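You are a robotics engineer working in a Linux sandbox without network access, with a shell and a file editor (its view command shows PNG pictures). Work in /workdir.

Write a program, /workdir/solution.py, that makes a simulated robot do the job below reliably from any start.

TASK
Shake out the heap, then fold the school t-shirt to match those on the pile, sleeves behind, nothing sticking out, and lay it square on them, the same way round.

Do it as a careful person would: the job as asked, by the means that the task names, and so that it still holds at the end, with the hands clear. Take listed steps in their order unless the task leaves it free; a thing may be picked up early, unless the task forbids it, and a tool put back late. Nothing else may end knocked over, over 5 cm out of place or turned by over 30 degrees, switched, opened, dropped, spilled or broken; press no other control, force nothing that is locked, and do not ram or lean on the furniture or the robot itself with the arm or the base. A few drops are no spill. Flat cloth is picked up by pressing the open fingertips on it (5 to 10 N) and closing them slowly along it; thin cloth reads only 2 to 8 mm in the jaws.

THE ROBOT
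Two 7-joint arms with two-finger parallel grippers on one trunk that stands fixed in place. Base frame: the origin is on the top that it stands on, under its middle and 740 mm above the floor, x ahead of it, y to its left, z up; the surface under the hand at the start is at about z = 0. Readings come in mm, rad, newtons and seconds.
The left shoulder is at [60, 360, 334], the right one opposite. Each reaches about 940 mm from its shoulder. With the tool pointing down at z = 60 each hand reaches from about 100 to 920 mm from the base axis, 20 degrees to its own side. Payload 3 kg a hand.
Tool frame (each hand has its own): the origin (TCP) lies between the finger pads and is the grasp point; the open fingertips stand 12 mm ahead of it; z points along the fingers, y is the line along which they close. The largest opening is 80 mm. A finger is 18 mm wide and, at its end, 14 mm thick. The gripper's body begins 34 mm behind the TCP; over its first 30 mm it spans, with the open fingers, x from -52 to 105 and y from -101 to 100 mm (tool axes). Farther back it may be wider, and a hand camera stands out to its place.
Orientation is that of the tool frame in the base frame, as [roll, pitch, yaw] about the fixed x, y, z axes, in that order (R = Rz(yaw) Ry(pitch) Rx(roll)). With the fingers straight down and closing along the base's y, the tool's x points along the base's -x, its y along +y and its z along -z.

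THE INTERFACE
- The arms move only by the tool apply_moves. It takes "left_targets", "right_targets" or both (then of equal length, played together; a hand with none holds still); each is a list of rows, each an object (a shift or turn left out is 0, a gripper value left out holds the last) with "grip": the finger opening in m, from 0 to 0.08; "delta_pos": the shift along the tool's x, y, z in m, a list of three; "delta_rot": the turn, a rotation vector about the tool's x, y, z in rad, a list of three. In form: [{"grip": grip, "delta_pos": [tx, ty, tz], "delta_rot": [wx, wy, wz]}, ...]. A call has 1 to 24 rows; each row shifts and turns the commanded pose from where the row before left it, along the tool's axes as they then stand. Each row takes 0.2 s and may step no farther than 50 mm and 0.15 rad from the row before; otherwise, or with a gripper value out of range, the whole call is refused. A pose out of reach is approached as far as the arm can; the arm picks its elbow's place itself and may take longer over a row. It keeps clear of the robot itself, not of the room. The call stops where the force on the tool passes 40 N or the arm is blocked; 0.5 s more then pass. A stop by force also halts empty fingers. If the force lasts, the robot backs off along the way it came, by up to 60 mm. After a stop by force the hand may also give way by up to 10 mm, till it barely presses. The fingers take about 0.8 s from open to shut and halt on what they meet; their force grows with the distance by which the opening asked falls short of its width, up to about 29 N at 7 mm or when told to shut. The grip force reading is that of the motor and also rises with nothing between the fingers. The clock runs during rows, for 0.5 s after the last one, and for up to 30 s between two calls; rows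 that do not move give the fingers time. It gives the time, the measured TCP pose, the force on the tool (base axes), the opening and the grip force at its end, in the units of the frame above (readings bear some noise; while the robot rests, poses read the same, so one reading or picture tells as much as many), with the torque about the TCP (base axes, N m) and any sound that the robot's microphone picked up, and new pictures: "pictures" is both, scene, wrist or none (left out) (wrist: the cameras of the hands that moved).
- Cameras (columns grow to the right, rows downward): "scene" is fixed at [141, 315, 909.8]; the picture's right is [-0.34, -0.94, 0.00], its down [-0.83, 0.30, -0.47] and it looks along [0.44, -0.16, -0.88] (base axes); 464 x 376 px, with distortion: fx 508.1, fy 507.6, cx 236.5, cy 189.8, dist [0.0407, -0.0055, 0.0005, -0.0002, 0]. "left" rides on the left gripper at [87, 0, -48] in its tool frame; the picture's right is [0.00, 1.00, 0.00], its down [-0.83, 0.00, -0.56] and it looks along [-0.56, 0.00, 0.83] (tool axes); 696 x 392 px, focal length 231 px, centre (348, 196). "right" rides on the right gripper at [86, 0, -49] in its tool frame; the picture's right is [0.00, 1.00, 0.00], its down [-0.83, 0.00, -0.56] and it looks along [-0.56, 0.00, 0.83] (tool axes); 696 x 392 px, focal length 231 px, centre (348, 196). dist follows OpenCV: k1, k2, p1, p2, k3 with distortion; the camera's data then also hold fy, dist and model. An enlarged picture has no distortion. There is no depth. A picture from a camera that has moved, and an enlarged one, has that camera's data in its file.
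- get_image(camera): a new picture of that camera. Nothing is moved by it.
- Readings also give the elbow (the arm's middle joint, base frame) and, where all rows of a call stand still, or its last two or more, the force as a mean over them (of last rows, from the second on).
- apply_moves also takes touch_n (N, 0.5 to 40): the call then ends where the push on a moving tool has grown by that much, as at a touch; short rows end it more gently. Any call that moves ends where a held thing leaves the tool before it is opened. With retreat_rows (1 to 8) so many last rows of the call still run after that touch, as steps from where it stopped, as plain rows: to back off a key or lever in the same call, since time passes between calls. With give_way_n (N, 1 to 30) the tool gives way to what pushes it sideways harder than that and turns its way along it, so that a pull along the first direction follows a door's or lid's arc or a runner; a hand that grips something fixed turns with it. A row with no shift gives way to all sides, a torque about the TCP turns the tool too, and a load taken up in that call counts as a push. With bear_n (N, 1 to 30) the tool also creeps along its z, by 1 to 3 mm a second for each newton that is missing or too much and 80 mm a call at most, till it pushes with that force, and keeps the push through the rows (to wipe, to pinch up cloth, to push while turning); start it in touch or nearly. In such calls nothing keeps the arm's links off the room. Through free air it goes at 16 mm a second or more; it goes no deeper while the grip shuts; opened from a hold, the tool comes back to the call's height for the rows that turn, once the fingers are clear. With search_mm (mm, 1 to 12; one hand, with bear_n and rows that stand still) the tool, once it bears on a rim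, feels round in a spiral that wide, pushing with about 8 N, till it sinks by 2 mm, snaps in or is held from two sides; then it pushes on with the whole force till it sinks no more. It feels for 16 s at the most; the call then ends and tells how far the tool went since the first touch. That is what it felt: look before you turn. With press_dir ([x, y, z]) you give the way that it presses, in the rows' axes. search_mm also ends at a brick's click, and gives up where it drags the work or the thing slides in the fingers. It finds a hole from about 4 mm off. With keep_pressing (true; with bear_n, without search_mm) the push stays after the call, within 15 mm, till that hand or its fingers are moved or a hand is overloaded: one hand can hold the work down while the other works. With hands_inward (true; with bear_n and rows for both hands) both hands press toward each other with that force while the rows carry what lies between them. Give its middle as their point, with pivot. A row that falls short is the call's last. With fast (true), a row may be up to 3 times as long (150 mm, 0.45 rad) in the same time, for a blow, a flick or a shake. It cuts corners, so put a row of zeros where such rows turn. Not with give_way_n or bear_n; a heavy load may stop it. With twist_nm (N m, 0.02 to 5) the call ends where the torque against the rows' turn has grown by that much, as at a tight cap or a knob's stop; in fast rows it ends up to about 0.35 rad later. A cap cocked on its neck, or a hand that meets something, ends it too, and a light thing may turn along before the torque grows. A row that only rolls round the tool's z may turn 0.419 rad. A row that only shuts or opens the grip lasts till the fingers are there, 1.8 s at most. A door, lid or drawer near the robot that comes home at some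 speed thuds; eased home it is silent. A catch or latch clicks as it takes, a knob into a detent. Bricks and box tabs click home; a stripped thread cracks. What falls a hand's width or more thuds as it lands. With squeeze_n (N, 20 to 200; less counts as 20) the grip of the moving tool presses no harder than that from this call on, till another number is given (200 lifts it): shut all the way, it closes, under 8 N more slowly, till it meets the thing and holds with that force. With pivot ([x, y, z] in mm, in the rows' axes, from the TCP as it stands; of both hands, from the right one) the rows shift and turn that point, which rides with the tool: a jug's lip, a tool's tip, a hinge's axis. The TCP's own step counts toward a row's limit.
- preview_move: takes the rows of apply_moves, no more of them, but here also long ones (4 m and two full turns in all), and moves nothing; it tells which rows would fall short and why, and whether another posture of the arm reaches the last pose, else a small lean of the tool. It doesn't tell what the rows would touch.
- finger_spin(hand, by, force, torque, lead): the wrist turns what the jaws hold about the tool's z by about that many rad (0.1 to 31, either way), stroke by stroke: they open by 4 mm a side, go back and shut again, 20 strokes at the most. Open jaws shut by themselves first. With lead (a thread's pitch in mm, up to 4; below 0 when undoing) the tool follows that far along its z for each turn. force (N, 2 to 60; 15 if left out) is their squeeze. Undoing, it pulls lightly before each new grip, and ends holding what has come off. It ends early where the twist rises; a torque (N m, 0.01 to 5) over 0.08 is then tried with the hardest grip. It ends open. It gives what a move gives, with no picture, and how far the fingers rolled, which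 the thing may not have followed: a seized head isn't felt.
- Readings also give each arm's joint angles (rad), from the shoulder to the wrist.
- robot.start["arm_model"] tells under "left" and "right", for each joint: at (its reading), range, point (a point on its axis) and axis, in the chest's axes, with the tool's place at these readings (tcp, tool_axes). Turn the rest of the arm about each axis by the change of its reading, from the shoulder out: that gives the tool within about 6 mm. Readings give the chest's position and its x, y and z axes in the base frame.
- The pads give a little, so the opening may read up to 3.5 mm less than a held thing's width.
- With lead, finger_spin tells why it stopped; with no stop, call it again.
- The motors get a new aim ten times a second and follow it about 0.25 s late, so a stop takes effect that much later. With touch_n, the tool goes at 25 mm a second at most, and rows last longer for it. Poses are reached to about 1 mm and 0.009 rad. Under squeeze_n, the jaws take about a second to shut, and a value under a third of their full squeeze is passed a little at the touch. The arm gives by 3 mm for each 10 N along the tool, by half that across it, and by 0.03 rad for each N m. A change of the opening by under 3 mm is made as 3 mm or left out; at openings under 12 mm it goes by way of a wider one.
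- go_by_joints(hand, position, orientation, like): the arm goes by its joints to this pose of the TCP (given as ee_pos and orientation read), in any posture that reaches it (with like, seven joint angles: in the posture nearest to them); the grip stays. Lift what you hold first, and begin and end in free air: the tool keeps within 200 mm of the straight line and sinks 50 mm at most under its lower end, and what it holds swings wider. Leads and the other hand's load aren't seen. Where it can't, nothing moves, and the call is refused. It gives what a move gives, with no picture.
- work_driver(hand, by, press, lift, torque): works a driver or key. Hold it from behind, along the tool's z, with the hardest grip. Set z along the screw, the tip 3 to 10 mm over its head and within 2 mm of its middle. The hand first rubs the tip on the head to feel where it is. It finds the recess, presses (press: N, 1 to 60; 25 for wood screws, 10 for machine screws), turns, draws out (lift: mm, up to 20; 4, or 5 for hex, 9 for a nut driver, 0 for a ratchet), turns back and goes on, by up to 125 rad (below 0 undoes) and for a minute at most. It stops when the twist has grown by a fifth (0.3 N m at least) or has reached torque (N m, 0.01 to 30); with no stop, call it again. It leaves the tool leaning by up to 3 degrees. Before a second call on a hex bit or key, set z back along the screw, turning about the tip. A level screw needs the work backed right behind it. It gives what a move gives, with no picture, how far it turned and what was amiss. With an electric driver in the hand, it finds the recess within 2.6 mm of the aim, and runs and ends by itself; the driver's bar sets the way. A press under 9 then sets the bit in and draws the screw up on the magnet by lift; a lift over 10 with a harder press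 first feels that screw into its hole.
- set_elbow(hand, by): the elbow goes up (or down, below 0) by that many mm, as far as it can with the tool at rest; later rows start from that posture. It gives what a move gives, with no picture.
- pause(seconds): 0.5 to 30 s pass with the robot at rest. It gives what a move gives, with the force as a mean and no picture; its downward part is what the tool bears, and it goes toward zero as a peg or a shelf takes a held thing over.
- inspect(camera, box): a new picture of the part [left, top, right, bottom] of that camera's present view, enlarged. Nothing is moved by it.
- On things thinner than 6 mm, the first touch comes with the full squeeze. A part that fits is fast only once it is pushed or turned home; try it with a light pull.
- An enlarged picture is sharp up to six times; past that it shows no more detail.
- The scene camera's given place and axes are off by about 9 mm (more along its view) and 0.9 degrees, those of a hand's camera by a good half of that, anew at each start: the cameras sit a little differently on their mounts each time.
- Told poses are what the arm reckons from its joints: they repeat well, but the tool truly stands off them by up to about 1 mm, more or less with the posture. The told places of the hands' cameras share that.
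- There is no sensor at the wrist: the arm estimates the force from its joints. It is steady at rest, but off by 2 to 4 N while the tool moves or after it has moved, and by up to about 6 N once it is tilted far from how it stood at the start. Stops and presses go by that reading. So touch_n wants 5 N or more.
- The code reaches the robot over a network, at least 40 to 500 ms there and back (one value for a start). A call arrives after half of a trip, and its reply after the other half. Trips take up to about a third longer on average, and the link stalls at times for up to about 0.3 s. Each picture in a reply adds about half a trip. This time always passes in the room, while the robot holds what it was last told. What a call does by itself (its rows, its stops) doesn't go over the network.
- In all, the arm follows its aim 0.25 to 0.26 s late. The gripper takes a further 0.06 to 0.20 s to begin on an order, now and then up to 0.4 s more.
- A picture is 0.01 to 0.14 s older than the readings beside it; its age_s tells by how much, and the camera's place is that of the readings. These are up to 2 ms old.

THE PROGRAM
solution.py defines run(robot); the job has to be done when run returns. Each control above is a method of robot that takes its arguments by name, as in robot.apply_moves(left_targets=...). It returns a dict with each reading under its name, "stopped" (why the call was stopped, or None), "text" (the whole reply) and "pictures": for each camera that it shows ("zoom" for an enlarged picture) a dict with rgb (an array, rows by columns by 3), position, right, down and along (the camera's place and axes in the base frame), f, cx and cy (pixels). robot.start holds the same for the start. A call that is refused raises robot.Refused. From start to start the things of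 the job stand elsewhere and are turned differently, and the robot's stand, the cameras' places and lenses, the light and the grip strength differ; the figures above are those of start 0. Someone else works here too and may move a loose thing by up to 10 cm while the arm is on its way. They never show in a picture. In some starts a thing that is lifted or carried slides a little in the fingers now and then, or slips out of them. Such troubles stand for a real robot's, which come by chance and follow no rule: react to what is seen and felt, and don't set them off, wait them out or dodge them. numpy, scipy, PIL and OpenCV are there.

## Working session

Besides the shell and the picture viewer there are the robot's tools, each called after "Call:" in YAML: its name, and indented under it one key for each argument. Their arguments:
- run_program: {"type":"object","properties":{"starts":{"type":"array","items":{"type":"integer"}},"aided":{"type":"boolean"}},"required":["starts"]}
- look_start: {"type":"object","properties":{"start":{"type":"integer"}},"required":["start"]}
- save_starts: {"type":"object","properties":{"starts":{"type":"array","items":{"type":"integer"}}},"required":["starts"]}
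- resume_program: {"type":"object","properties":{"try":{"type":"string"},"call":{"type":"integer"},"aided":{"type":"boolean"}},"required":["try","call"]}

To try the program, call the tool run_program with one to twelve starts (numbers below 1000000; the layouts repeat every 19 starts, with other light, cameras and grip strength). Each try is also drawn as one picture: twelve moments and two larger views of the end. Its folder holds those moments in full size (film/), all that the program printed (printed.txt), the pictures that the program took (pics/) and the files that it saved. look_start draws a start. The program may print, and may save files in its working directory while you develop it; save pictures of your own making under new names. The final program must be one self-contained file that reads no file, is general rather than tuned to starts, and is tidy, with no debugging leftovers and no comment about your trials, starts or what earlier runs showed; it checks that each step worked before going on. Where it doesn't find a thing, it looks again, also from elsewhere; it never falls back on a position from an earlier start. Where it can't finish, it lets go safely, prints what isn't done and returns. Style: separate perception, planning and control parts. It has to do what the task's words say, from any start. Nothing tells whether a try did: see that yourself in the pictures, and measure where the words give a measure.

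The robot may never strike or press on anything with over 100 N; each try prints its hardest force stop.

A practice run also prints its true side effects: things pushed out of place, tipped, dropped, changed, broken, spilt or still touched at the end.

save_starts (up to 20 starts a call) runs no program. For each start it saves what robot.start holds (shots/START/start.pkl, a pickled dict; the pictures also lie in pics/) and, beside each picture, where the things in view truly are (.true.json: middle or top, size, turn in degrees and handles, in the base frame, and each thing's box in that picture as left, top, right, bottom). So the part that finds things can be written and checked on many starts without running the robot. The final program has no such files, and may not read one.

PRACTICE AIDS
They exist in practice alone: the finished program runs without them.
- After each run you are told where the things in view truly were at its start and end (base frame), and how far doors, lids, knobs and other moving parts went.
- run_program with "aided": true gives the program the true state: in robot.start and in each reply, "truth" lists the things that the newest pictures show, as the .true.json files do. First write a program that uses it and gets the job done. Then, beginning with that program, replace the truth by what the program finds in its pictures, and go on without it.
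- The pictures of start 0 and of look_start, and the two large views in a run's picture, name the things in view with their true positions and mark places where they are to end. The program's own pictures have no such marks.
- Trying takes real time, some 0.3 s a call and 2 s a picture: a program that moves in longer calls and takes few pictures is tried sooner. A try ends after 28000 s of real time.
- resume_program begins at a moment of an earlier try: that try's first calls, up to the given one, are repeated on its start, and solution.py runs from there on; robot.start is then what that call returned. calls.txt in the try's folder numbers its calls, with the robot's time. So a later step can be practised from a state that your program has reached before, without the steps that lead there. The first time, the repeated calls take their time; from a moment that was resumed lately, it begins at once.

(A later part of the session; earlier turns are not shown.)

```bash
cd /workdir; cat src/d_arm.py src/e_plan.py
```

```text
# ------------------------------------------------------------------ planning
# A hand's pose is [x, y, z, yaw, lean]. At yaw 0 the fingers close along y and the camera
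# is on the near side; a lean above 0 tips the fingers toward the arm's own foot.

TOUCH = 15.0        # height of the tool point with the fingertips on flat cloth
HOVER = 130.0
CLEAR = 320.0       # things beside the table may stand this high
TRUNK_RADIUS, FOOT_RADIUS = 55.0, 95.0
HAND_BALLS = np.array([[0, 0, -12, 25], [0, 0, -78, 48], [0, 62, -72, 42], [0, -62, -72, 42],
                       [72, 0, -66, 38], [0, 0, -140, 50]], float)
HAND_CORNERS = np.array([[-45, 101, -36], [-45, -101, -36], [45, 101, -36], [45, -101, -36],
                         [105, 25, -34], [105, -25, -34], [-52, 0, -34]], float)


def pose(point, z, yaw, lean=0.0):
    return np.array([point[0], point[1], z, yaw, lean], float)


def fill_in(keys, parts=3):
    """A list of poses with more poses between its neighbours."""
    keys = np.asarray(keys)
    steps = np.arange(parts)[:, None] / parts
    between = keys[..., :-1, None, :] * (1 - steps) + keys[..., 1:, None, :] * steps
    return np.concatenate([between.reshape(*keys.shape[:-2], -1, 5), keys[..., -1:, :]], -2)


class Arm:
    """An arm held in the upright plane through its tool point."""

    def __init__(self, start, hand):
        model = start["arm_model"][hand]
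        axes, chest = np.array(start["chest axes"]), np.array(start["chest position"])
        point, axis = np.array(model["point"]) @ axes + chest, np.array(model["axis"]) @ axes
        upper, fore = point[3] - point[1], point[4] - point[3]
        to_tool = np.array(model["tcp"]) @ axes + chest - point[4]
        self.shoulder = point[0]
        self.upper, self.fore = norm(upper), norm(fore)
        self.cranks = np.arccos([abs(upper @ axis[2]) / self.upper, abs(fore @ axis[4]) / self.fore])
        self.length = abs(to_tool @ axis[6])
        self.offset = np.sqrt(to_tool @ to_tool - self.length ** 2)
        self.sense = np.sign(axis[0, 2])
        self.low, self.high = np.array(model["range"]).T

    def azimuth(self, points):
        return heading(np.asarray(points)[..., :2] - self.shoulder[:2])

    def radius(self, points):
        return norm(np.asarray(points)[..., :2] - self.shoulder[:2])

    def at(self, azimuth, radius, z, lean=0.0):
        return pose(self.shoulder[:2] + radius * unit(azimuth), z, azimuth, lean)

    def wrist(self, radius, z, lean):
        """How far the wrist stands out from the shoulder, and above it."""
        return (radius + self.length * np.sin(lean) - self.offset * np.cos(lean),
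                z - self.shoulder[2] + self.length * np.cos(lean) + self.offset * np.sin(lean))

    def eased(self, poses):
        """The poses, leaned just as much more as the arm needs to reach them with ease."""
        poses = np.array(poses, float)
        extra = np.arange(70) // 2 * 0.03 * (-1) ** np.arange(70)
        z = poses[..., 2:3]
        out, up = self.wrist(self.radius(poses)[..., None], z, poses[..., 4:5] + extra)
        span = np.hypot(out, up)
        easy = (span > np.interp(z, [20, 100], [222, 240])) & (span < 695) & (out > 150)
        poses[..., 4] += extra[easy.argmax(-1)]
        return poses

    def rotation(self, poses):
        yaw, lean = poses[..., 3].ravel(), poses[..., 4].ravel()
        tangent = np.c_[unit(self.azimuth(poses).ravel() + np.pi / 2), np.zeros_like(lean)]
        upright = Rotation.from_rotvec(np.outer(yaw, [0, 0, 1])).as_matrix() * [-1, 1, -1]
        return (Rotation.from_rotvec(tangent * lean[:, None]).as_matrix() @ upright).reshape(*poses.shape[:-1], 3, 3)

    def joints(self, poses):
        azimuth, lean = self.azimuth(poses), poses[..., 4]
        out, up = self.wrist(self.radius(poses), poses[..., 2], lean)
        span, a, b = np.hypot(out, up), self.upper, self.fore
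        at_shoulder = np.arccos(np.clip((a * a + span ** 2 - b * b) / (2 * a * span), -1, 1))
        at_elbow = np.arccos(np.clip((a * a + b * b - span ** 2) / (2 * a * b), -1, 1))
        lift = np.arctan2(out, up) - at_shoulder - self.cranks[0]
        bend = self.cranks.sum() + np.pi - at_elbow
        roll = wrap(self.sense * (azimuth - poses[..., 3]), (self.low[6] + self.high[6]) / 2)
        zero = np.zeros_like(lift)
        return np.stack([self.sense * azimuth, lift, zero, bend, zero, np.pi - lift - bend + lean, roll], -1)

    def reach_slack(self, poses):
        """How far the poses are from the limits of the arm, roughly in mm."""
        joints = self.joints(poses)
        span = np.hypot(*self.wrist(self.radius(poses), poses[..., 2], poses[..., 4]))
        turning = np.minimum(joints - self.low, self.high - joints)[..., [0, 1, 5, 6]].min(-1)
        return np.minimum(np.minimum(3 * (span - 218), 3 * (705 - span)), 150 * (turning - 0.08))

    def on_hand(self, poses, points):
        return poses[..., None, :3] + np.einsum("...ij,kj->...ki", self.rotation(poses), points)

    def balls(self, poses):
        """Balls that cover the hand (first) and the arm: centres and radii."""
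        radial = unit(self.azimuth(poses))

        def in_plane(out, up):
            return self.shoulder + np.concatenate([out[..., None] * radial, up[..., None]], -1)

        slope = self.joints(poses)[..., 1] + self.cranks[0]
        elbow = in_plane(self.upper * np.sin(slope), self.upper * np.cos(slope))
        wrist = in_plane(*self.wrist(self.radius(poses), poses[..., 2], poses[..., 4]))
        flange = poses[..., :3] - self.length * self.rotation(poses)[..., 2]
        links = [flange, wrist, (3 * wrist + elbow) / 4, (wrist + elbow) / 2, (wrist + 3 * elbow) / 4,
                 elbow, (2 * elbow + self.shoulder) / 3, (elbow + 2 * self.shoulder) / 3]
        centres = np.concatenate([self.on_hand(poses, HAND_BALLS[:, :3]), np.stack(links, -2)], -2)
        return centres, np.r_[HAND_BALLS[:, 3], 60, 68, 68, 68, 70, 80, 72, 72]


@dataclass
class Room:
    """What the arms and the cloth have to keep clear of."""
    arms: dict
    table: Box = None
    pile: Box = None

    def feet(self):
        return [arm.shoulder[:2] for arm in self.arms.values()]

    def free(self, points):
        """How far points of the table are from its rim and from all that stands on it."""
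        gaps = [-self.table.distance(points) - 15, self.pile.distance(points) - 25, norm(points) - TRUNK_RADIUS]
        return np.min(gaps + [norm(points - foot) - FOOT_RADIUS for foot in self.feet()], 0)

    def slack(self, hand, poses):
        """How much room one arm has to spare in these poses, the other arm aside."""
        arm = self.arms[hand]
        centres, radii = arm.balls(poses)
        gaps = [arm.reach_slack(poses), (norm(centres[..., :2]) - radii).min(-1) - TRUNK_RADIUS]
        for other in self.arms.values():
            count = len(HAND_BALLS) if other is arm else len(radii)
            away = centres[..., :count, :] - other.shoulder
            away[..., 2] = np.maximum(away[..., 2], 0)
            gaps.append((norm(away) - radii[:count]).min(-1) - FOOT_RADIUS)
        corners = arm.on_hand(poses, HAND_CORNERS)
        gaps.append(2 * (corners[..., 2].min(-1) - 20))
        if self.table is not None:
            rim = np.maximum(-self.table.distance(centres[..., :2]), centres[..., 2] - CLEAR) - radii
            gaps.append(rim.min(-1) - 8)
        if self.pile is not None:
            gaps.append(np.maximum(self.pile.distance(corners[..., :2]), corners[..., 2] - PILE_TOP).min(-1) + 2)
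        return np.min(gaps, 0)

    def gap(self, left, right):
        """The room between the two arms in these poses."""
        (a, radii), (b, _) = self.arms["left"].balls(left), self.arms["right"].balls(right)
        return (norm(a[..., :, None, :] - b[..., None, :, :]) - radii[:, None] - radii).min((-1, -2)) - 12

    def path_slack(self, hand, paths):
        """The least slack along each path, given by its key poses; also the paths filled in."""
        arm = self.arms[hand]
        dense = arm.eased(fill_in(paths))
        slack = self.slack(hand, dense).min(-1)
        jumps = np.abs(np.diff(arm.joints(dense)[..., [0, 6]], axis=-2)).max((-1, -2)) > np.pi
        tipped = ((np.abs(dense[..., 4]) > 0.04) & (dense[..., 2] < TOUCH + 1)).any(-1)
        return np.where(jumps | tipped, np.minimum(slack, -50), slack), dense

    def parked(self, hand):
        arm = self.arms[hand]
        return arm.at(0.45 * np.sign(arm.shoulder[1]), 350, 400)

    def choose(self, options, enough=25.0):
        """From each working hand's (cost, key poses) options, the best that can be done together.

        Gives (merit, {hand: key poses}), or None. A hand without options stays parked.
        """
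        count = len(next(iter(options.values()))[0][1])
        short = {}
        for hand in HANDS:
            costs, paths = map(np.array, zip(*options.get(hand, [(0.0, [self.parked(hand)] * count)])))
            slack, dense = self.path_slack(hand, paths)
            best = [k for k in np.argsort(costs - np.minimum(slack, enough))[:40] if slack[k] > 0][:7]
            if not best:
                return None
            short[hand] = costs[best], slack[best], dense[best], paths[best]
        (cost_l, slack_l, dense_l, _), (cost_r, slack_r, dense_r, _) = short["left"], short["right"]
        slack = np.minimum(self.gap(dense_l[:, None], dense_r[None]).min(-1), np.minimum.outer(slack_l, slack_r))
        merit = np.where(slack > 0, np.minimum(slack, enough) - np.add.outer(cost_l, cost_r), -np.inf)
        if not np.isfinite(merit.max()):
            return None
        picks = dict(zip(HANDS, np.unravel_index(merit.argmax(), merit.shape)))
        return merit.max(), {hand: short[hand][3][picks[hand]] for hand in options}

    def swing(self, hand, start, goal, count=9):
        """Key poses of an empty hand from start to goal, going round its own foot."""
        arm = self.arms[hand]
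        ends = np.array([start, goal])
        polar = np.c_[arm.azimuth(ends), arm.radius(ends), ends[:, 2], ends[:, 4], arm.joints(ends)[:, 6]]
        steps = np.linspace(polar[0], polar[1], count)
        keys = np.array([arm.at(*step[:4]) for step in steps])
        keys[:, 3] -= arm.sense * steps[:, 4]
        return keys

    def routes(self, start, goal):
        """Ways for both empty hands from start to goal, with their slack, the simplest first."""
        park = {hand: self.parked(hand) for hand in HANDS}
        stops = [[]]
        for one, other in (HANDS, HANDS[::-1]):
            stops.append([{one: goal[one], other: start[other]}])
        for one, other in (HANDS, HANDS[::-1]):
            stops.append([{one: start[one], other: park[other]}, {one: goal[one], other: park[other]}])
        for first, last in itertools.product(HANDS, HANDS):
            stops.append([{**start, first: park[first]}, park, {**goal, last: park[last]}])
        for between in stops:
            stations = [start, *between, goal]
            paths = {hand: np.concatenate([self.swing(hand, a[hand], b[hand]) for a, b in zip(stations, stations[1:])])
                     for hand in HANDS}
            eased = {hand: self.arms[hand].eased(paths[hand]) for hand in HANDS}
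            slack = np.min([self.gap(eased["left"], eased["right"])] + [self.slack(h, eased[h]) for h in HANDS], 0)
            yield slack.min() - min(slack[0], slack[-1], 12) + 1, paths

    def route(self, start, goal):
        tried = []
        for slack, paths in self.routes(start, goal):
            if slack > 0:
                return paths
            tried.append((slack, paths))
        slack, paths = max(tried, key=lambda pair: pair[0])
        if slack < -20:
            raise Trouble("no clear way for the arms")
        return paths


# An action gives each working hand its key poses: over the cloth, down on it, shut on it,
# the way that it carries the cloth, and last its pose after letting go.

HANG_ONE, HANG_TWO = 570.0, 470.0       # heights at which the shirt hangs free
SWEET_SPOT = np.array([400.0, 0.0])     # where both hands work most easily


@dataclass
class Grip:
    """Where the fingers are to meet, and the heading in which the outer one scoops."""
    point: np.ndarray
    inward: float
    leeway: float = 0.8
    opening: float = 40.0

    def starts(self):
        """The ways to take it, as (cost, first three key poses)."""
        for offset, flip in itertools.product(self.leeway * np.array([0, -0.5, 0.5, -1, 1]), (0, np.pi)):
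            closing = self.inward + offset
            yaw, open_at = closing - np.pi / 2 + flip, self.point - unit(closing) * self.opening / 2
            yield 12 * abs(offset), [pose(open_at, HOVER, yaw), pose(open_at, TOUCH, yaw), pose(self.point, TOUCH, yaw)]


def edge_grip(point, direction, depth=26.0, **more):
    return Grip(point + depth * unit(direction), direction, **more)


def risen(key):
    return key + [0, 0, HOVER - 20, 0, 0]


def places(room, footprint, angles, pinches=(), count=60):
    """Frames in which a footprint lies free and given (hand, point)s are in easy reach, best first."""
    ticks = np.arange(-300, 301, 20)
    shifts = np.stack(np.meshgrid(ticks, ticks), -1).reshape(-1, 2)
    found = []
    for cost, angle in angles:
        turned = Frame(np.zeros(2), angle)
        origins = SWEET_SPOT + shifts - turned.world(np.mean(footprint, 0))
        spare = room.free(origins[:, None] + turned.world(footprint)).min(-1)
        for hand, point in pinches:
            spare = np.minimum(spare, room.arms[hand].radius(origins + turned.world(point)) - 290)
        merit = np.minimum(spare, 15) - cost - 0.05 * norm(shifts)
        found += [(m, Frame(origin, angle)) for m, origin in zip(merit, origins) if m > -150]
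    frames = []
    for _, frame in sorted(found, key=lambda pair: -pair[0]):
        if all(norm(frame.origin - f.origin) + 200 * abs(frame.angle - f.angle) > 25 for f in frames):
            frames.append(frame)
            yield frame
            if len(frames) == count:
                return


def around(angle, most=0.6):
    return [(25 * abs(offset), angle + offset) for offset in np.arange(-most, most + 0.01, 0.15)]


def plan_trail(room, grip):
    """Lift the shirt by one point, so that it hangs out, and lay it down in a long trail."""
    footprint = [(x, y) for x in (0, -130, -260, -390, -520) for y in (-90, 90)]
    plans = []
    for hand in HANDS:
        arm, toward = room.arms[hand], -np.sign(room.arms[hand].shoulder[1]) * np.pi / 2
        if not 275 < arm.radius(grip.point) < 780:
            continue
        for frame in places(room, footprint, around(toward) + around(-toward), count=12):
            start, end = frame.world([-HANG_ONE, 0]), frame.origin
            options = []
            for cost, keys in grip.starts():
                lifted = pose((2 * grip.point + SWEET_SPOT) / 3, 300, keys[0][3])
                for yaw in wrap(frame.angle + np.array([0, np.pi / 2, np.pi, -np.pi / 2]), keys[0][3]):
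                    way = [lifted, pose((start + SWEET_SPOT) / 2, HANG_ONE, yaw), pose(start, HANG_ONE, yaw), pose(end, 28, yaw)]
                    options.append((cost + 2 * abs(yaw - keys[0][3]), keys + way + [risen(way[-1])]))
            plan = room.choose({hand: options})
            if plan:
                plans.append(plan)
                break
    return max(plans, key=lambda plan: plan[0], default=None)


def lay_keys(frame, side, width, yaw, run):
    """One hand's way from where the shirt hangs free to where it is laid; side is +1 on the frame's left."""
    across = side * width / 2
    keys = [pose(frame.world([-run, across]), HANG_TWO, yaw), pose(frame.world([0, across]), 24, yaw)]
    return keys + [risen(keys[-1])]


def plan_hang(room, grips, frame, width, run=450.0, twist=True):
    """Lift the shirt by two points, the first ending on the frame's left, and lay it in that frame."""
    span, middle = grips[0].point - grips[1].point, (grips[0].point + grips[1].point) / 2
    hang = frame.world([-0.65 * run, 0])
    plans = []
    for hands in (HANDS, HANDS[::-1]):
        natural = -np.pi / 2 + np.pi * (hands != HANDS)
        turn = wrap(frame.angle + np.pi / 2 + natural) - wrap(heading(span) + natural)
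        if max(abs(wrap(heading(span) + natural)), abs(wrap(frame.angle + np.pi / 2 + natural))) > 2.1:
            continue
        options = {}
        for hand, grip, side in zip(hands, grips, (1, -1)):
            options[hand] = []
            for cost, keys in grip.starts():
                carried = keys[0][3] + turn
                twists = [0.0] + [wrap(frame.angle + flip - carried) for flip in (0, np.pi) if twist]
                for extra in twists:
                    way = [pose(middle + (hang - middle) * t + side * unit(heading(span) + turn * t) * norm(span) / 2,
                                z, keys[0][3] + (turn + extra) * t)
                           for t, z in ((0, 110), (0.3, 270), (0.65, 400), (1, HANG_TWO))]
                    way += lay_keys(frame, side, width, carried + extra, run)
                    options[hand].append((cost + 3 * abs(extra), keys + way))
        plan = room.choose(options)
        if plan:
            plans.append((plan[0] - 4 * abs(turn), plan[1]))
    return max(plans, key=lambda plan: plan[0], default=None)


def plan_spread(room, grips):
    """Hang the shirt from two points and lay it out away from the robot; gives the action and its frame."""
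    footprint = [(20, 230), (20, -230), (-160, 170), (-160, -170), (-320, 165), (-320, -165), (-400, 0)]
    pinches = [("left", (-320, 165)), ("right", (-320, -165))]
    width = max(norm(grips[0].point - grips[1].point), 440)
    for frame in places(room, footprint, around(0.0), pinches, count=14):
        plans = [plan_hang(room, pair, frame, width) for pair in (grips, grips[::-1])]
        if any(plans):
            return max(filter(None, plans), key=lambda plan: plan[0])[1], frame
    return None


def plan_lay(room, holding, frame, width, run=450.0):
    """The way down for a shirt that hangs from both hands, as near to the frame as they can."""
    sides = np.sign(frame.local([holding[hand][:2] for hand in HANDS]) @ [0, 1] - frame.local(
        np.mean([holding[hand][:2] for hand in HANDS], 0))[1])
    for back, narrower in sorted(itertools.product((0, 15, 30, 60, 100), (0, 30, 80, 150)), key=sum):
        nearer = Frame(frame.world([-back, 0]), frame.angle)
        plan = room.choose({hand: [(0.0, [holding[hand]] + lay_keys(nearer, side, width - narrower, holding[hand][3], run - back))]
                            for hand, side in zip(HANDS, sides)})
        if plan:
            return plan[1]
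    raise Trouble("no room to lay the shirt down")


def plan_look(room, point, height=440.0, hands=HANDS):
    """Poses from which one hand's camera looks down on a point while the other arm keeps away."""
    plans = []
    for hand in hands:
        arm = room.arms[hand]
        radius = np.clip(arm.radius(point) + 40, 300, 720)
        key = arm.at(arm.azimuth(point), radius, height, 0.45)
        plan = room.choose({hand: [(0.1 * abs(arm.radius(point) - 480), [key, key])]})
        if plan:
            plans.append((plan[0], hand, key))
    if not plans:
        raise Trouble("no pose to look from")
    _, hand, key = max(plans, key=lambda plan: plan[0])
    return hand, {**{other: room.parked(other) for other in HANDS}, hand: key}
```

```bash
cd /workdir; cat src/g_control.py src/h_job.py; cat dev/hooks.py dev/collect.py dev/fake.py dev/util.py dev/views.py
```

```text
# ------------------------------------------------------------------- control

class Hands:
    """Moves the two hands and checks what comes of it."""

    def __init__(self, robot, room):
        self.robot, self.room, self.reading = robot, room, robot.start

    def send(self, control, **arguments):
        try:
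            self.reading = getattr(self.robot, control)(**arguments)
        except self.robot.Refused as refusal:
            raise Trouble(f"refused: {refusal}") from refusal
        return self.reading

    def placed(self, hand):
        turn = Rotation.from_euler("xyz", self.reading[hand + "_orientation"]).as_matrix()
        return np.array(self.reading[hand + "_ee_pos"], float), turn

    def pose(self, hand):
        position, turn = self.placed(hand)
        azimuth = self.room.arms[hand].azimuth(position)
        lean = np.arctan2(-turn[:2, 2] @ unit(azimuth), -turn[2, 2])
        upright = Rotation.from_rotvec(-lean * np.r_[unit(azimuth + np.pi / 2), 0]).as_matrix() @ turn
        return np.r_[position, heading(-upright[:, 0]), lean]

    def poses(self):
        return {hand: self.pose(hand) for hand in HANDS}

    def width(self, hand):
        return self.reading[hand + "_grip_width"]

    def rows(self, paths, step, turn_step):
        """Rows that take the hands through their key poses together."""
        keys = {}
        for hand, path in paths.items():
            here = self.pose(hand)
            here[3:] = wrap(here[3], path[0][3]), path[0][4]
            keys[hand] = np.array([here, *path])
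        gaps = np.max([np.maximum(norm(np.diff(k[:, :3], axis=0)) / step, np.abs(np.diff(k[:, 3:], axis=0)).max(-1) / turn_step)
                       for k in keys.values()], 0)
        elapsed = np.r_[0, np.cumsum(np.maximum(gaps, 1e-6))]
        ticks = np.linspace(0, elapsed[-1], int(np.ceil(elapsed[-1])) + 1)[1:]
        moves = {}
        for hand, k in keys.items():
            arm = self.room.arms[hand]
            dense = arm.eased(np.stack([np.interp(ticks, elapsed, column) for column in k.T], -1))
            position, turn = self.placed(hand)
            turns = np.concatenate([[turn], arm.rotation(dense)])
            moves[hand] = (turns, np.diff([position, *dense[:, :3]], axis=0),
                           Rotation.from_matrix(turns[:-1].transpose(0, 2, 1) @ turns[1:]).as_rotvec())
        parts = np.ceil(np.max([norm(move[2]) for move in moves.values()], 0) / 0.145 + 1e-9).astype(int)
        return {hand: [{"delta_pos": list(shift @ start @ Rotation.from_rotvec(spin * k / n).as_matrix() / n / 1000),
                        "delta_rot": list(spin / n)}
                       for start, shift, spin, n in zip(*move, parts) for k in range(n)]
                for hand, move in moves.items()}

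    def follow(self, paths, step=45.0, opening=None):
        """Go through the key poses, and check that the hands arrive."""
        rows = self.rows(paths, step, 0.13)
        for hand, width in (opening or {}).items():
            rows[hand][0]["grip"] = width / 1000
        for first in range(0, len(next(iter(rows.values()))), 24):
            reply = self.send("apply_moves", **{hand + "_targets": r[first:first + 24] for hand, r in rows.items()})
            if reply["stopped"] or "out of reach" in reply["text"]:
                break
        if any(norm(self.placed(hand)[0] - path[-1][:3]) > 12 for hand, path in paths.items()):
            raise Trouble(reply["stopped"] or "a hand fell short of its way")

    def straighten(self):
        """Bring an arm whose elbow has wandered back into its upright plane."""
        for hand, arm in self.room.arms.items():
            here = self.pose(hand)
            wanted = arm.joints(arm.eased(here))
            off = np.abs(self.reading[hand + "_joint angles"] - wanted)
            if here[2] > HOVER + 60 and (off[2] > 0.8 or off[4] > 1.2):
                angles = Rotation.from_matrix(arm.rotation(arm.eased(here))).as_euler("xyz")
                try:
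                    self.send("go_by_joints", hand=hand, position=list(here[:3]), orientation=list(angles), like=list(wanted))
                except Trouble:
                    pass

    def travel(self, goal, opening=None):
        """Take the empty hands to their poses; a hand without one is parked."""
        goal = {hand: goal.get(hand, self.room.parked(hand)) for hand in HANDS}
        self.follow(self.room.route(self.poses(), goal), opening=opening)
        self.straighten()

    def pinch(self, action, press=6.5):
        """Press the open fingertips on the cloth and draw the outer one in to the inner one."""
        openings = {hand: 2 * norm(keys[2, :2] - keys[1, :2]) for hand, keys in action.items()}
        self.travel({hand: keys[0] for hand, keys in action.items()}, openings)
        self.follow({hand: [keys[1] + [0, 0, 25, 0, 0], keys[1] + [0, 0, 6, 0, 0]] for hand, keys in action.items()})
        rows = {}
        for hand, keys in action.items():
            shift = list((keys[2, :3] - keys[1, :3]) @ self.placed(hand)[1] / 4000)
            closing = [{"grip": openings[hand] * share / 1000, "delta_pos": shift} for share in (0.75, 0.5, 0.25, 0)]
            rows[hand + "_targets"] = ([{"grip": openings[hand] / 1000}] * 3 + closing
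                                       + [{"grip": 0.0, "delta_pos": [1e-5, 0, 0]}] * 2)
        self.send("apply_moves", bear_n=press, **rows)
        self.check_hold(action)

    def check_hold(self, hands):
        if not all(0.8 < self.width(hand) < 25 for hand in hands):
            raise Trouble("no cloth between the fingers")

    def carry(self, paths, step=45.0):
        self.follow(paths, step)
        self.check_hold(paths)

    def shake(self, hands, stroke, times=2):
        """Flick the held shirt to and fro along a vector."""
        rows = {}
        for hand in hands:
            local = np.asarray(stroke) @ self.placed(hand)[1] / 1000
            rows[hand + "_targets"] = [{"delta_pos": list(local * way)} for way in (1, -1) * times + (0, 0)]
        self.send("apply_moves", fast=True, **rows)
        self.check_hold(hands)

    def stretch(self, most):
        """Draw the hands apart till the cloth is taut between them; gives their distance."""
        span = self.placed("left")[0] - self.placed("right")[0]
        count = int(np.clip(np.ceil((most - norm(span)) / 40), 1, 24))
        step = span / norm(span) * max(most - norm(span), 2) / 2000 / count
        self.send("apply_moves", touch_n=5, **{
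            hand + "_targets": [{"delta_pos": list(side * step @ self.placed(hand)[1])}] * count
            for hand, side in zip(HANDS, (1, -1))})
        self.check_hold(HANDS)
        return norm(self.placed("left")[0] - self.placed("right")[0])

    def let_go(self, hands, opening=36.0):
        """Open the fingers and lift them clear."""
        self.send("apply_moves", **{hand + "_targets": [{"grip": opening / 1000}] for hand in hands})
        poses = {hand: self.pose(hand) for hand in hands}
        low = {hand: [here + [0, 0, 25, 0, 0], np.r_[here[:2], max(HOVER, here[2] + 50), here[3:]]]
               for hand, here in poses.items() if here[2] < HOVER - 5}
        if low:
            self.follow(low, 30)

    def picture(self, hand):
        return self.robot.get_image(camera=hand)["pictures"][hand]

    def close_up(self, hand, picture, points, margin=25.0):
        """An enlarged picture of the part of a view that holds these points."""
        corners = np.concatenate([points + margin * unit(k * np.pi / 2) for k in range(4)])
        column, row, _ = project(picture, corners, 0.0)
        rows, columns = picture["rgb"].shape[:2]
        box = np.clip([column.min(), row.min(), column.max(), row.max()], 0, [columns, rows] * 2)
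        return self.robot.inspect(camera=hand, box=[int(v) for v in box])["pictures"]["zoom"]


# ------------------------------------------------------------------- the job

class Job:
    def __init__(self, robot):
        self.room = Room({hand: Arm(robot.start, hand) for hand in HANDS})
        self.hands = Hands(robot, self.room)
        self.where = None       # the middle of the shirt, as last seen or laid
        self.dice = np.random.default_rng(0)

    def survey(self):
        """Find the table, the pile and the heap."""
        room, pictures = self.room, []
        for azimuth in (-0.35, 0.45):
            self.hands.travel({hand: arm.at(azimuth * np.sign(arm.shoulder[1]), 360, 540, 0.5)
                               for hand, arm in room.arms.items()}, dict.fromkeys(HANDS, 80))
            pictures += [self.hands.picture(hand) for hand in HANDS]
        table = find_table(pictures)
        if table is None:
            raise Trouble("the table is not to be seen")
        plan = Map(Frame(np.zeros(2), 0.0), 1000, 3)
        views = [find_patches(picture, plan, 40, lambda points: table.distance(points) < 350) for picture in pictures]
        piles = [box for box in map(find_pile, views) if box]
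        if not piles:
            raise Trouble("the pile is not to be seen")
        room.pile = min(piles, key=lambda box: box.size.prod())
        heaps = [p for view in views for p in view if p.whole and room.pile.distance(p.centre) > 60 and p.area > 15000]
        if not heaps:
            raise Trouble("the heap is not to be seen")
        heap = min(heaps, key=lambda patch: max(table.distance(patch.centre), 0) + patch.area / 1000)
        self.where = heap.centre
        known = table.frame.local([*table.corners(), *(heap.centre + 70 * unit(table.frame.angle + np.arange(4) * np.pi / 2))])
        room.table = Box.between(table.frame, known.min(0), known.max(0))

    def look(self, z=6.0):
        """A close top view of the shirt."""
        room = self.room

        def allowed(points):
            return (room.pile.distance(points) > 22) & (room.table.distance(points) < 120)

        for attempt in range(4):
            hand, goal = plan_look(room, self.where, 440 + 40 * attempt)
            self.hands.travel(goal, dict.fromkeys(HANDS, 80))
            picture = self.hands.picture(hand)
            patches = find_patches(picture, Map(Frame(self.where, 0.0), 900, 3), z, allowed)
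            if not patches:
                self.where = SWEET_SPOT + 150 * unit(attempt * 2.1)
                continue
            off, self.where = norm(patches[0].centre - self.where), patches[0].centre
            if off < 110 and patches[0].whole:
                close = self.hands.close_up(hand, picture, patches[0].ring)
                patches = find_patches(close, Map(Frame(self.where, 0.0), 380), z, allowed)
                if patches:
                    return patches[0]
        raise Trouble("the shirt is not to be seen")

    def trail(self, action):
        """Lift the shirt by one point, shake it out and trail it down on the table."""
        (hand, keys), = action.items()
        self.hands.pinch(action)
        self.hands.carry({hand: keys[3:5]})
        self.hands.shake([hand], [0, 0, -110], 3)
        self.hands.carry({hand: keys[5:6]})
        self.hands.carry({hand: keys[6:7]})
        self.where = (keys[5, :2] + keys[6, :2]) / 2
        self.hands.let_go([hand])

    def spread(self, action, frame, run=450.0, most=570.0):
        """Hang the shirt from two points, pull it taut and lay it out; gives their distance in the cloth."""
        self.hands.pinch(action)
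        self.hands.carry({hand: keys[3:7] for hand, keys in action.items()})
        width = self.hands.stretch(most) - 28
        way = plan_lay(self.room, self.hands.poses(), frame, width, run)
        self.hands.carry({hand: keys[1:2] for hand, keys in way.items()})
        self.hands.carry({hand: keys[2:3] for hand, keys in way.items()})
        self.where = frame.world([-170, 0])
        self.hands.let_go(HANDS)
        return width


# dev hooks
import builtins, pickle, time, traceback, os
np.set_printoptions(precision=1, suppress=True, linewidth=200)
T0=time.time()
def log(*a):
    with open('log.txt','a') as f: builtins.print(*a,file=f)
class Spy:
    def __init__(s,robot): s.r=robot; s.start=robot.start; s.Refused=robot.Refused; s.n=0; s.truth={}; s.note(robot.start)
    def note(s,r):
        for t in r.get('truth') or []:
            k=t['name']
            if k.startswith('folded'): k+=' top' if t['centre'][2]>30 else ' low'
            s.truth['shirt' if 'own_corners' in t else k]=t
    def __getattr__(s,name):
        def f(**kw):
            r=getattr(s.r,name)(**kw); s.n+=1; s.note(r)
            if name not in('get_image','inspect'):
                hs=[h for h in HANDS if h+'_targets' in kw or kw.get('hand')==h]
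                log(f"#{s.n} {name[:5]} {[k for k in kw if 'targets' not in k and k not in('position','orientation','like')] or ''} t={r['time']:.0f}/{time.time()-T0:.0f}",*[f"{h[0]}:{np.round(r[h+'_ee_pos']).astype(int)} F{np.round(r[h+'_wrist_force']).astype(int)} w{r[h+'_grip_width']} q3,5={r[h+'_joint angles'][2]:.1f},{r[h+'_joint angles'][4]:.1f}" for h in hs],(r['stopped'] or '')[:150],*[l[:200] for l in r['text'].split('\n') if 'approach' in l])
            return r
        return f
def keep(name,patch,spy,**more):
    pickle.dump(dict(origin=patch.plan.frame.origin,half=patch.plan.half,step=patch.plan.step,rgb=np.clip(patch.rgb,0,255).astype('u1'),mask=np.packbits(patch.mask),truth=dict(spy.truth),call=spy.n,**more),open(name+'.pkl','wb'))
def run(robot):
    spy=Spy(robot); job=Job(spy); room=job.room
    job.survey(); log('ROOM',room.table.corners().round().tolist(),room.pile,job.where)
    last=None; rng=np.random.default_rng(int(abs(job.where[0]*1000))%9973); tried=[]
    for k in range(8):
        try:
            p=job.look(); t=spy.truth['shirt']; keep(f'v{k:02d}',p,spy,last=last)
            C=np.array(t['own_corners'],float); tips=p.ring[find_tips(p)]
            log('LOOK',k,'area',p.area,'open',t['lies_open'],C.tolist(),len(tips))
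            G=lambda q: edge_grip(q,inward(p,q))
            got={}
            for i,c in enumerate(C):
                d=norm(tips-c[:2])
                if d.min()<28 and (norm(C[:,:2]-c[:2])<55).sum()==1: got[i]=tips[d.argmin()]
            D=norm(tips[:,None]-tips[None]); far=[tips[i] for i in np.unravel_index(D.argmax(),D.shape)]
            cand=[]
            if t['lies_open']>0.87 or k==0 or D.max()<330:
                cand=[('rand',[q]) for q in rng.permutation(tips)]
            else:
                if 0 in got and 1 in got: cand.append(('HH',[got[0],got[1]]))
                if 2 in got and 3 in got: cand.append(('SS',[got[2],got[3]]))
                if last and last[0] in('rand','one'): cand.append(('far',far))
                for a,b in((0,2),(1,3)):
                    if a in got and b in got: cand.append(('HS',[got[a],got[b]]))
                cand+=[('one',[got[i]]) for i in sorted(got)]+[('rand',[q]) for q in rng.permutation(tips)]
                if len(tried)>1 and tried[-1]==tried[-2]==cand[0][0]: cand=cand[1:]
            for kind,pts in cand:
                t0=time.time()
                if len(pts)==2 and norm(pts[0]-pts[1])<230: continue
                plan=plan_trail(room,G(pts[0])) if len(pts)==1 else plan_spread(room,[G(q) for q in pts])
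                log('PLAN',kind,np.array(pts).round().tolist(),bool(plan),round(time.time()-t0,1))
                if not plan: continue
                last=[kind,None]; tried.append(kind)
                if len(pts)==1: job.trail(plan[1])
                else: last[1]=job.spread(*plan); log('WIDTH',last)
                break
        except Trouble as e:
            log('TROUBLE',e); last=['trouble',None]
            try: job.hands.let_go(HANDS)
            except Trouble as e: log('TROUBLE2',e)
        except Exception: log(traceback.format_exc()); return
    p=job.look(); keep('v08',p,spy,last=last)
# kinematic stand-in for offline checks of planning and control
class Fake:
    class Refused(Exception): pass
    def __init__(s,k=16):
        s.start=pickle.load(open(f'/workdir/shots/{k}/start.pkl','rb')); s.r=dict(s.start); s.r['text']=''; s.A={h:Arm(s.start,h) for h in HANDS}
    def apply_moves(s,**kw):
        r=dict(s.r)
        for h in HANDS:
            rows=kw.get(h+'_targets')
            if rows is None: continue
            assert 1<=len(rows)<=24
            p=np.array(r[h+'_ee_pos'],float); R=Rotation.from_euler('xyz',r[h+'_orientation']).as_matrix(); m=3 if kw.get('fast') else 1
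            for row in rows:
                d=np.array(row.get('delta_pos',[0,0,0])); w=np.array(row.get('delta_rot',[0,0,0.])); assert norm(d)<=.05*m and norm(w)<=.15*m,(d,w)
                p=p+R@d*1000; R=R@Rotation.from_rotvec(w).as_matrix()
                if 'grip' in row: r[h+'_grip_width']=max(3,row['grip']*1000)
            r[h+'_ee_pos']=list(p); r[h+'_orientation']=list(Rotation.from_matrix(R).as_euler('xyz')); r[h+'_joint angles']=[0]*7
        r['time']+=0.5+0.2*max(len(kw.get(h+'_targets',[])) for h in HANDS); s.r=r; return r
import cv2,json,glob,numpy as np,sys,os,pickle,time
np.set_printoptions(precision=1, suppress=True, linewidth=170)
def load(f):
    d=json.load(open(f[:-4]+'.json')); p={k:np.array(v) for k,v in d.items() if k in('position','right','down','along','f','cx','cy')}; p['rgb']=cv2.imread(f)[...,::-1]; return p
def source(): return ''.join(open(f).read() for f in sorted(glob.glob('/workdir/src/*.py')))
def show(rgb): return np.ascontiguousarray(np.clip(rgb,0,255).astype('u1')[::-1,::-1,::-1])
def px(plan,pts):
    c=plan.cells(pts); n=2*plan.half/plan.step
    return np.round(n-c[...,::-1]).astype(np.int32)
def sheet(ims,cols,scale=1,f='/workdir/tmp/m.png'):
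    ims=[cv2.resize(i,None,fx=scale,fy=scale,interpolation=cv2.INTER_AREA) for i in ims]
    h=max(i.shape[0] for i in ims); w=max(i.shape[1] for i in ims); out=[]
    for i in ims:
        c=np.zeros((h,w,3),np.uint8); c[:i.shape[0],:i.shape[1]]=i; out.append(c)
    while len(out)%cols: out.append(out[0]*0)
    cv2.imwrite(f,np.vstack([np.hstack(out[i:i+cols]) for i in range(0,len(out),cols)]))
exec(open('/workdir/dev/util.py').read()); exec(source())
def getv(f):
    d=pickle.load(open(f,'rb')); n=d['rgb'].shape[0]
    p=Patch(Map(Frame(d['origin'],0.0),d['half'],d['step']),d['rgb'].astype('f4'),np.unpackbits(d['mask'])[:n*n].reshape(n,n).astype(bool),True)
    p.d=d; p.C=np.array(d['truth']['shirt']['own_corners'],float) if 'shirt' in d.get('truth',{}) else None; p.name=f.split('runs/')[-1].replace('_start','_').replace('.pkl',''); return p
def drawv(p,gain=1.4,crop=(60,60)):
    im=show(p.rgb*gain)
    if p.C is not None:
        for k,c in enumerate(p.C):
            q=px(p.plan,c[:2]); cv2.circle(im,tuple(map(int,q)),5,(0,0,255),-1); cv2.putText(im,['H0','H1','S2','S3'][k],(int(q[0])+8,int(q[1])),0,0.7,(0,255,255),2)
    return im
def trim(im,p,a=(110,60),text=''):
    im=np.ascontiguousarray(im[a[0]:-a[0],a[1]:-a[1]]); cv2.putText(im,p.name+' '+text,(5,22),0,0.75,(255,255,255),2); return im
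if __name__=='__main__':
    ims=[]
    for pat in sys.argv[3:]:
        for f in sorted(glob.glob('/workdir/runs/'+pat+'.pkl')):
            p=getv(f); l=p.d.get('last'); ims.append(trim(drawv(p),p,text=str(l[0] if l else '')))
    sheet(ims,int(sys.argv[1]),float(sys.argv[2]))
```

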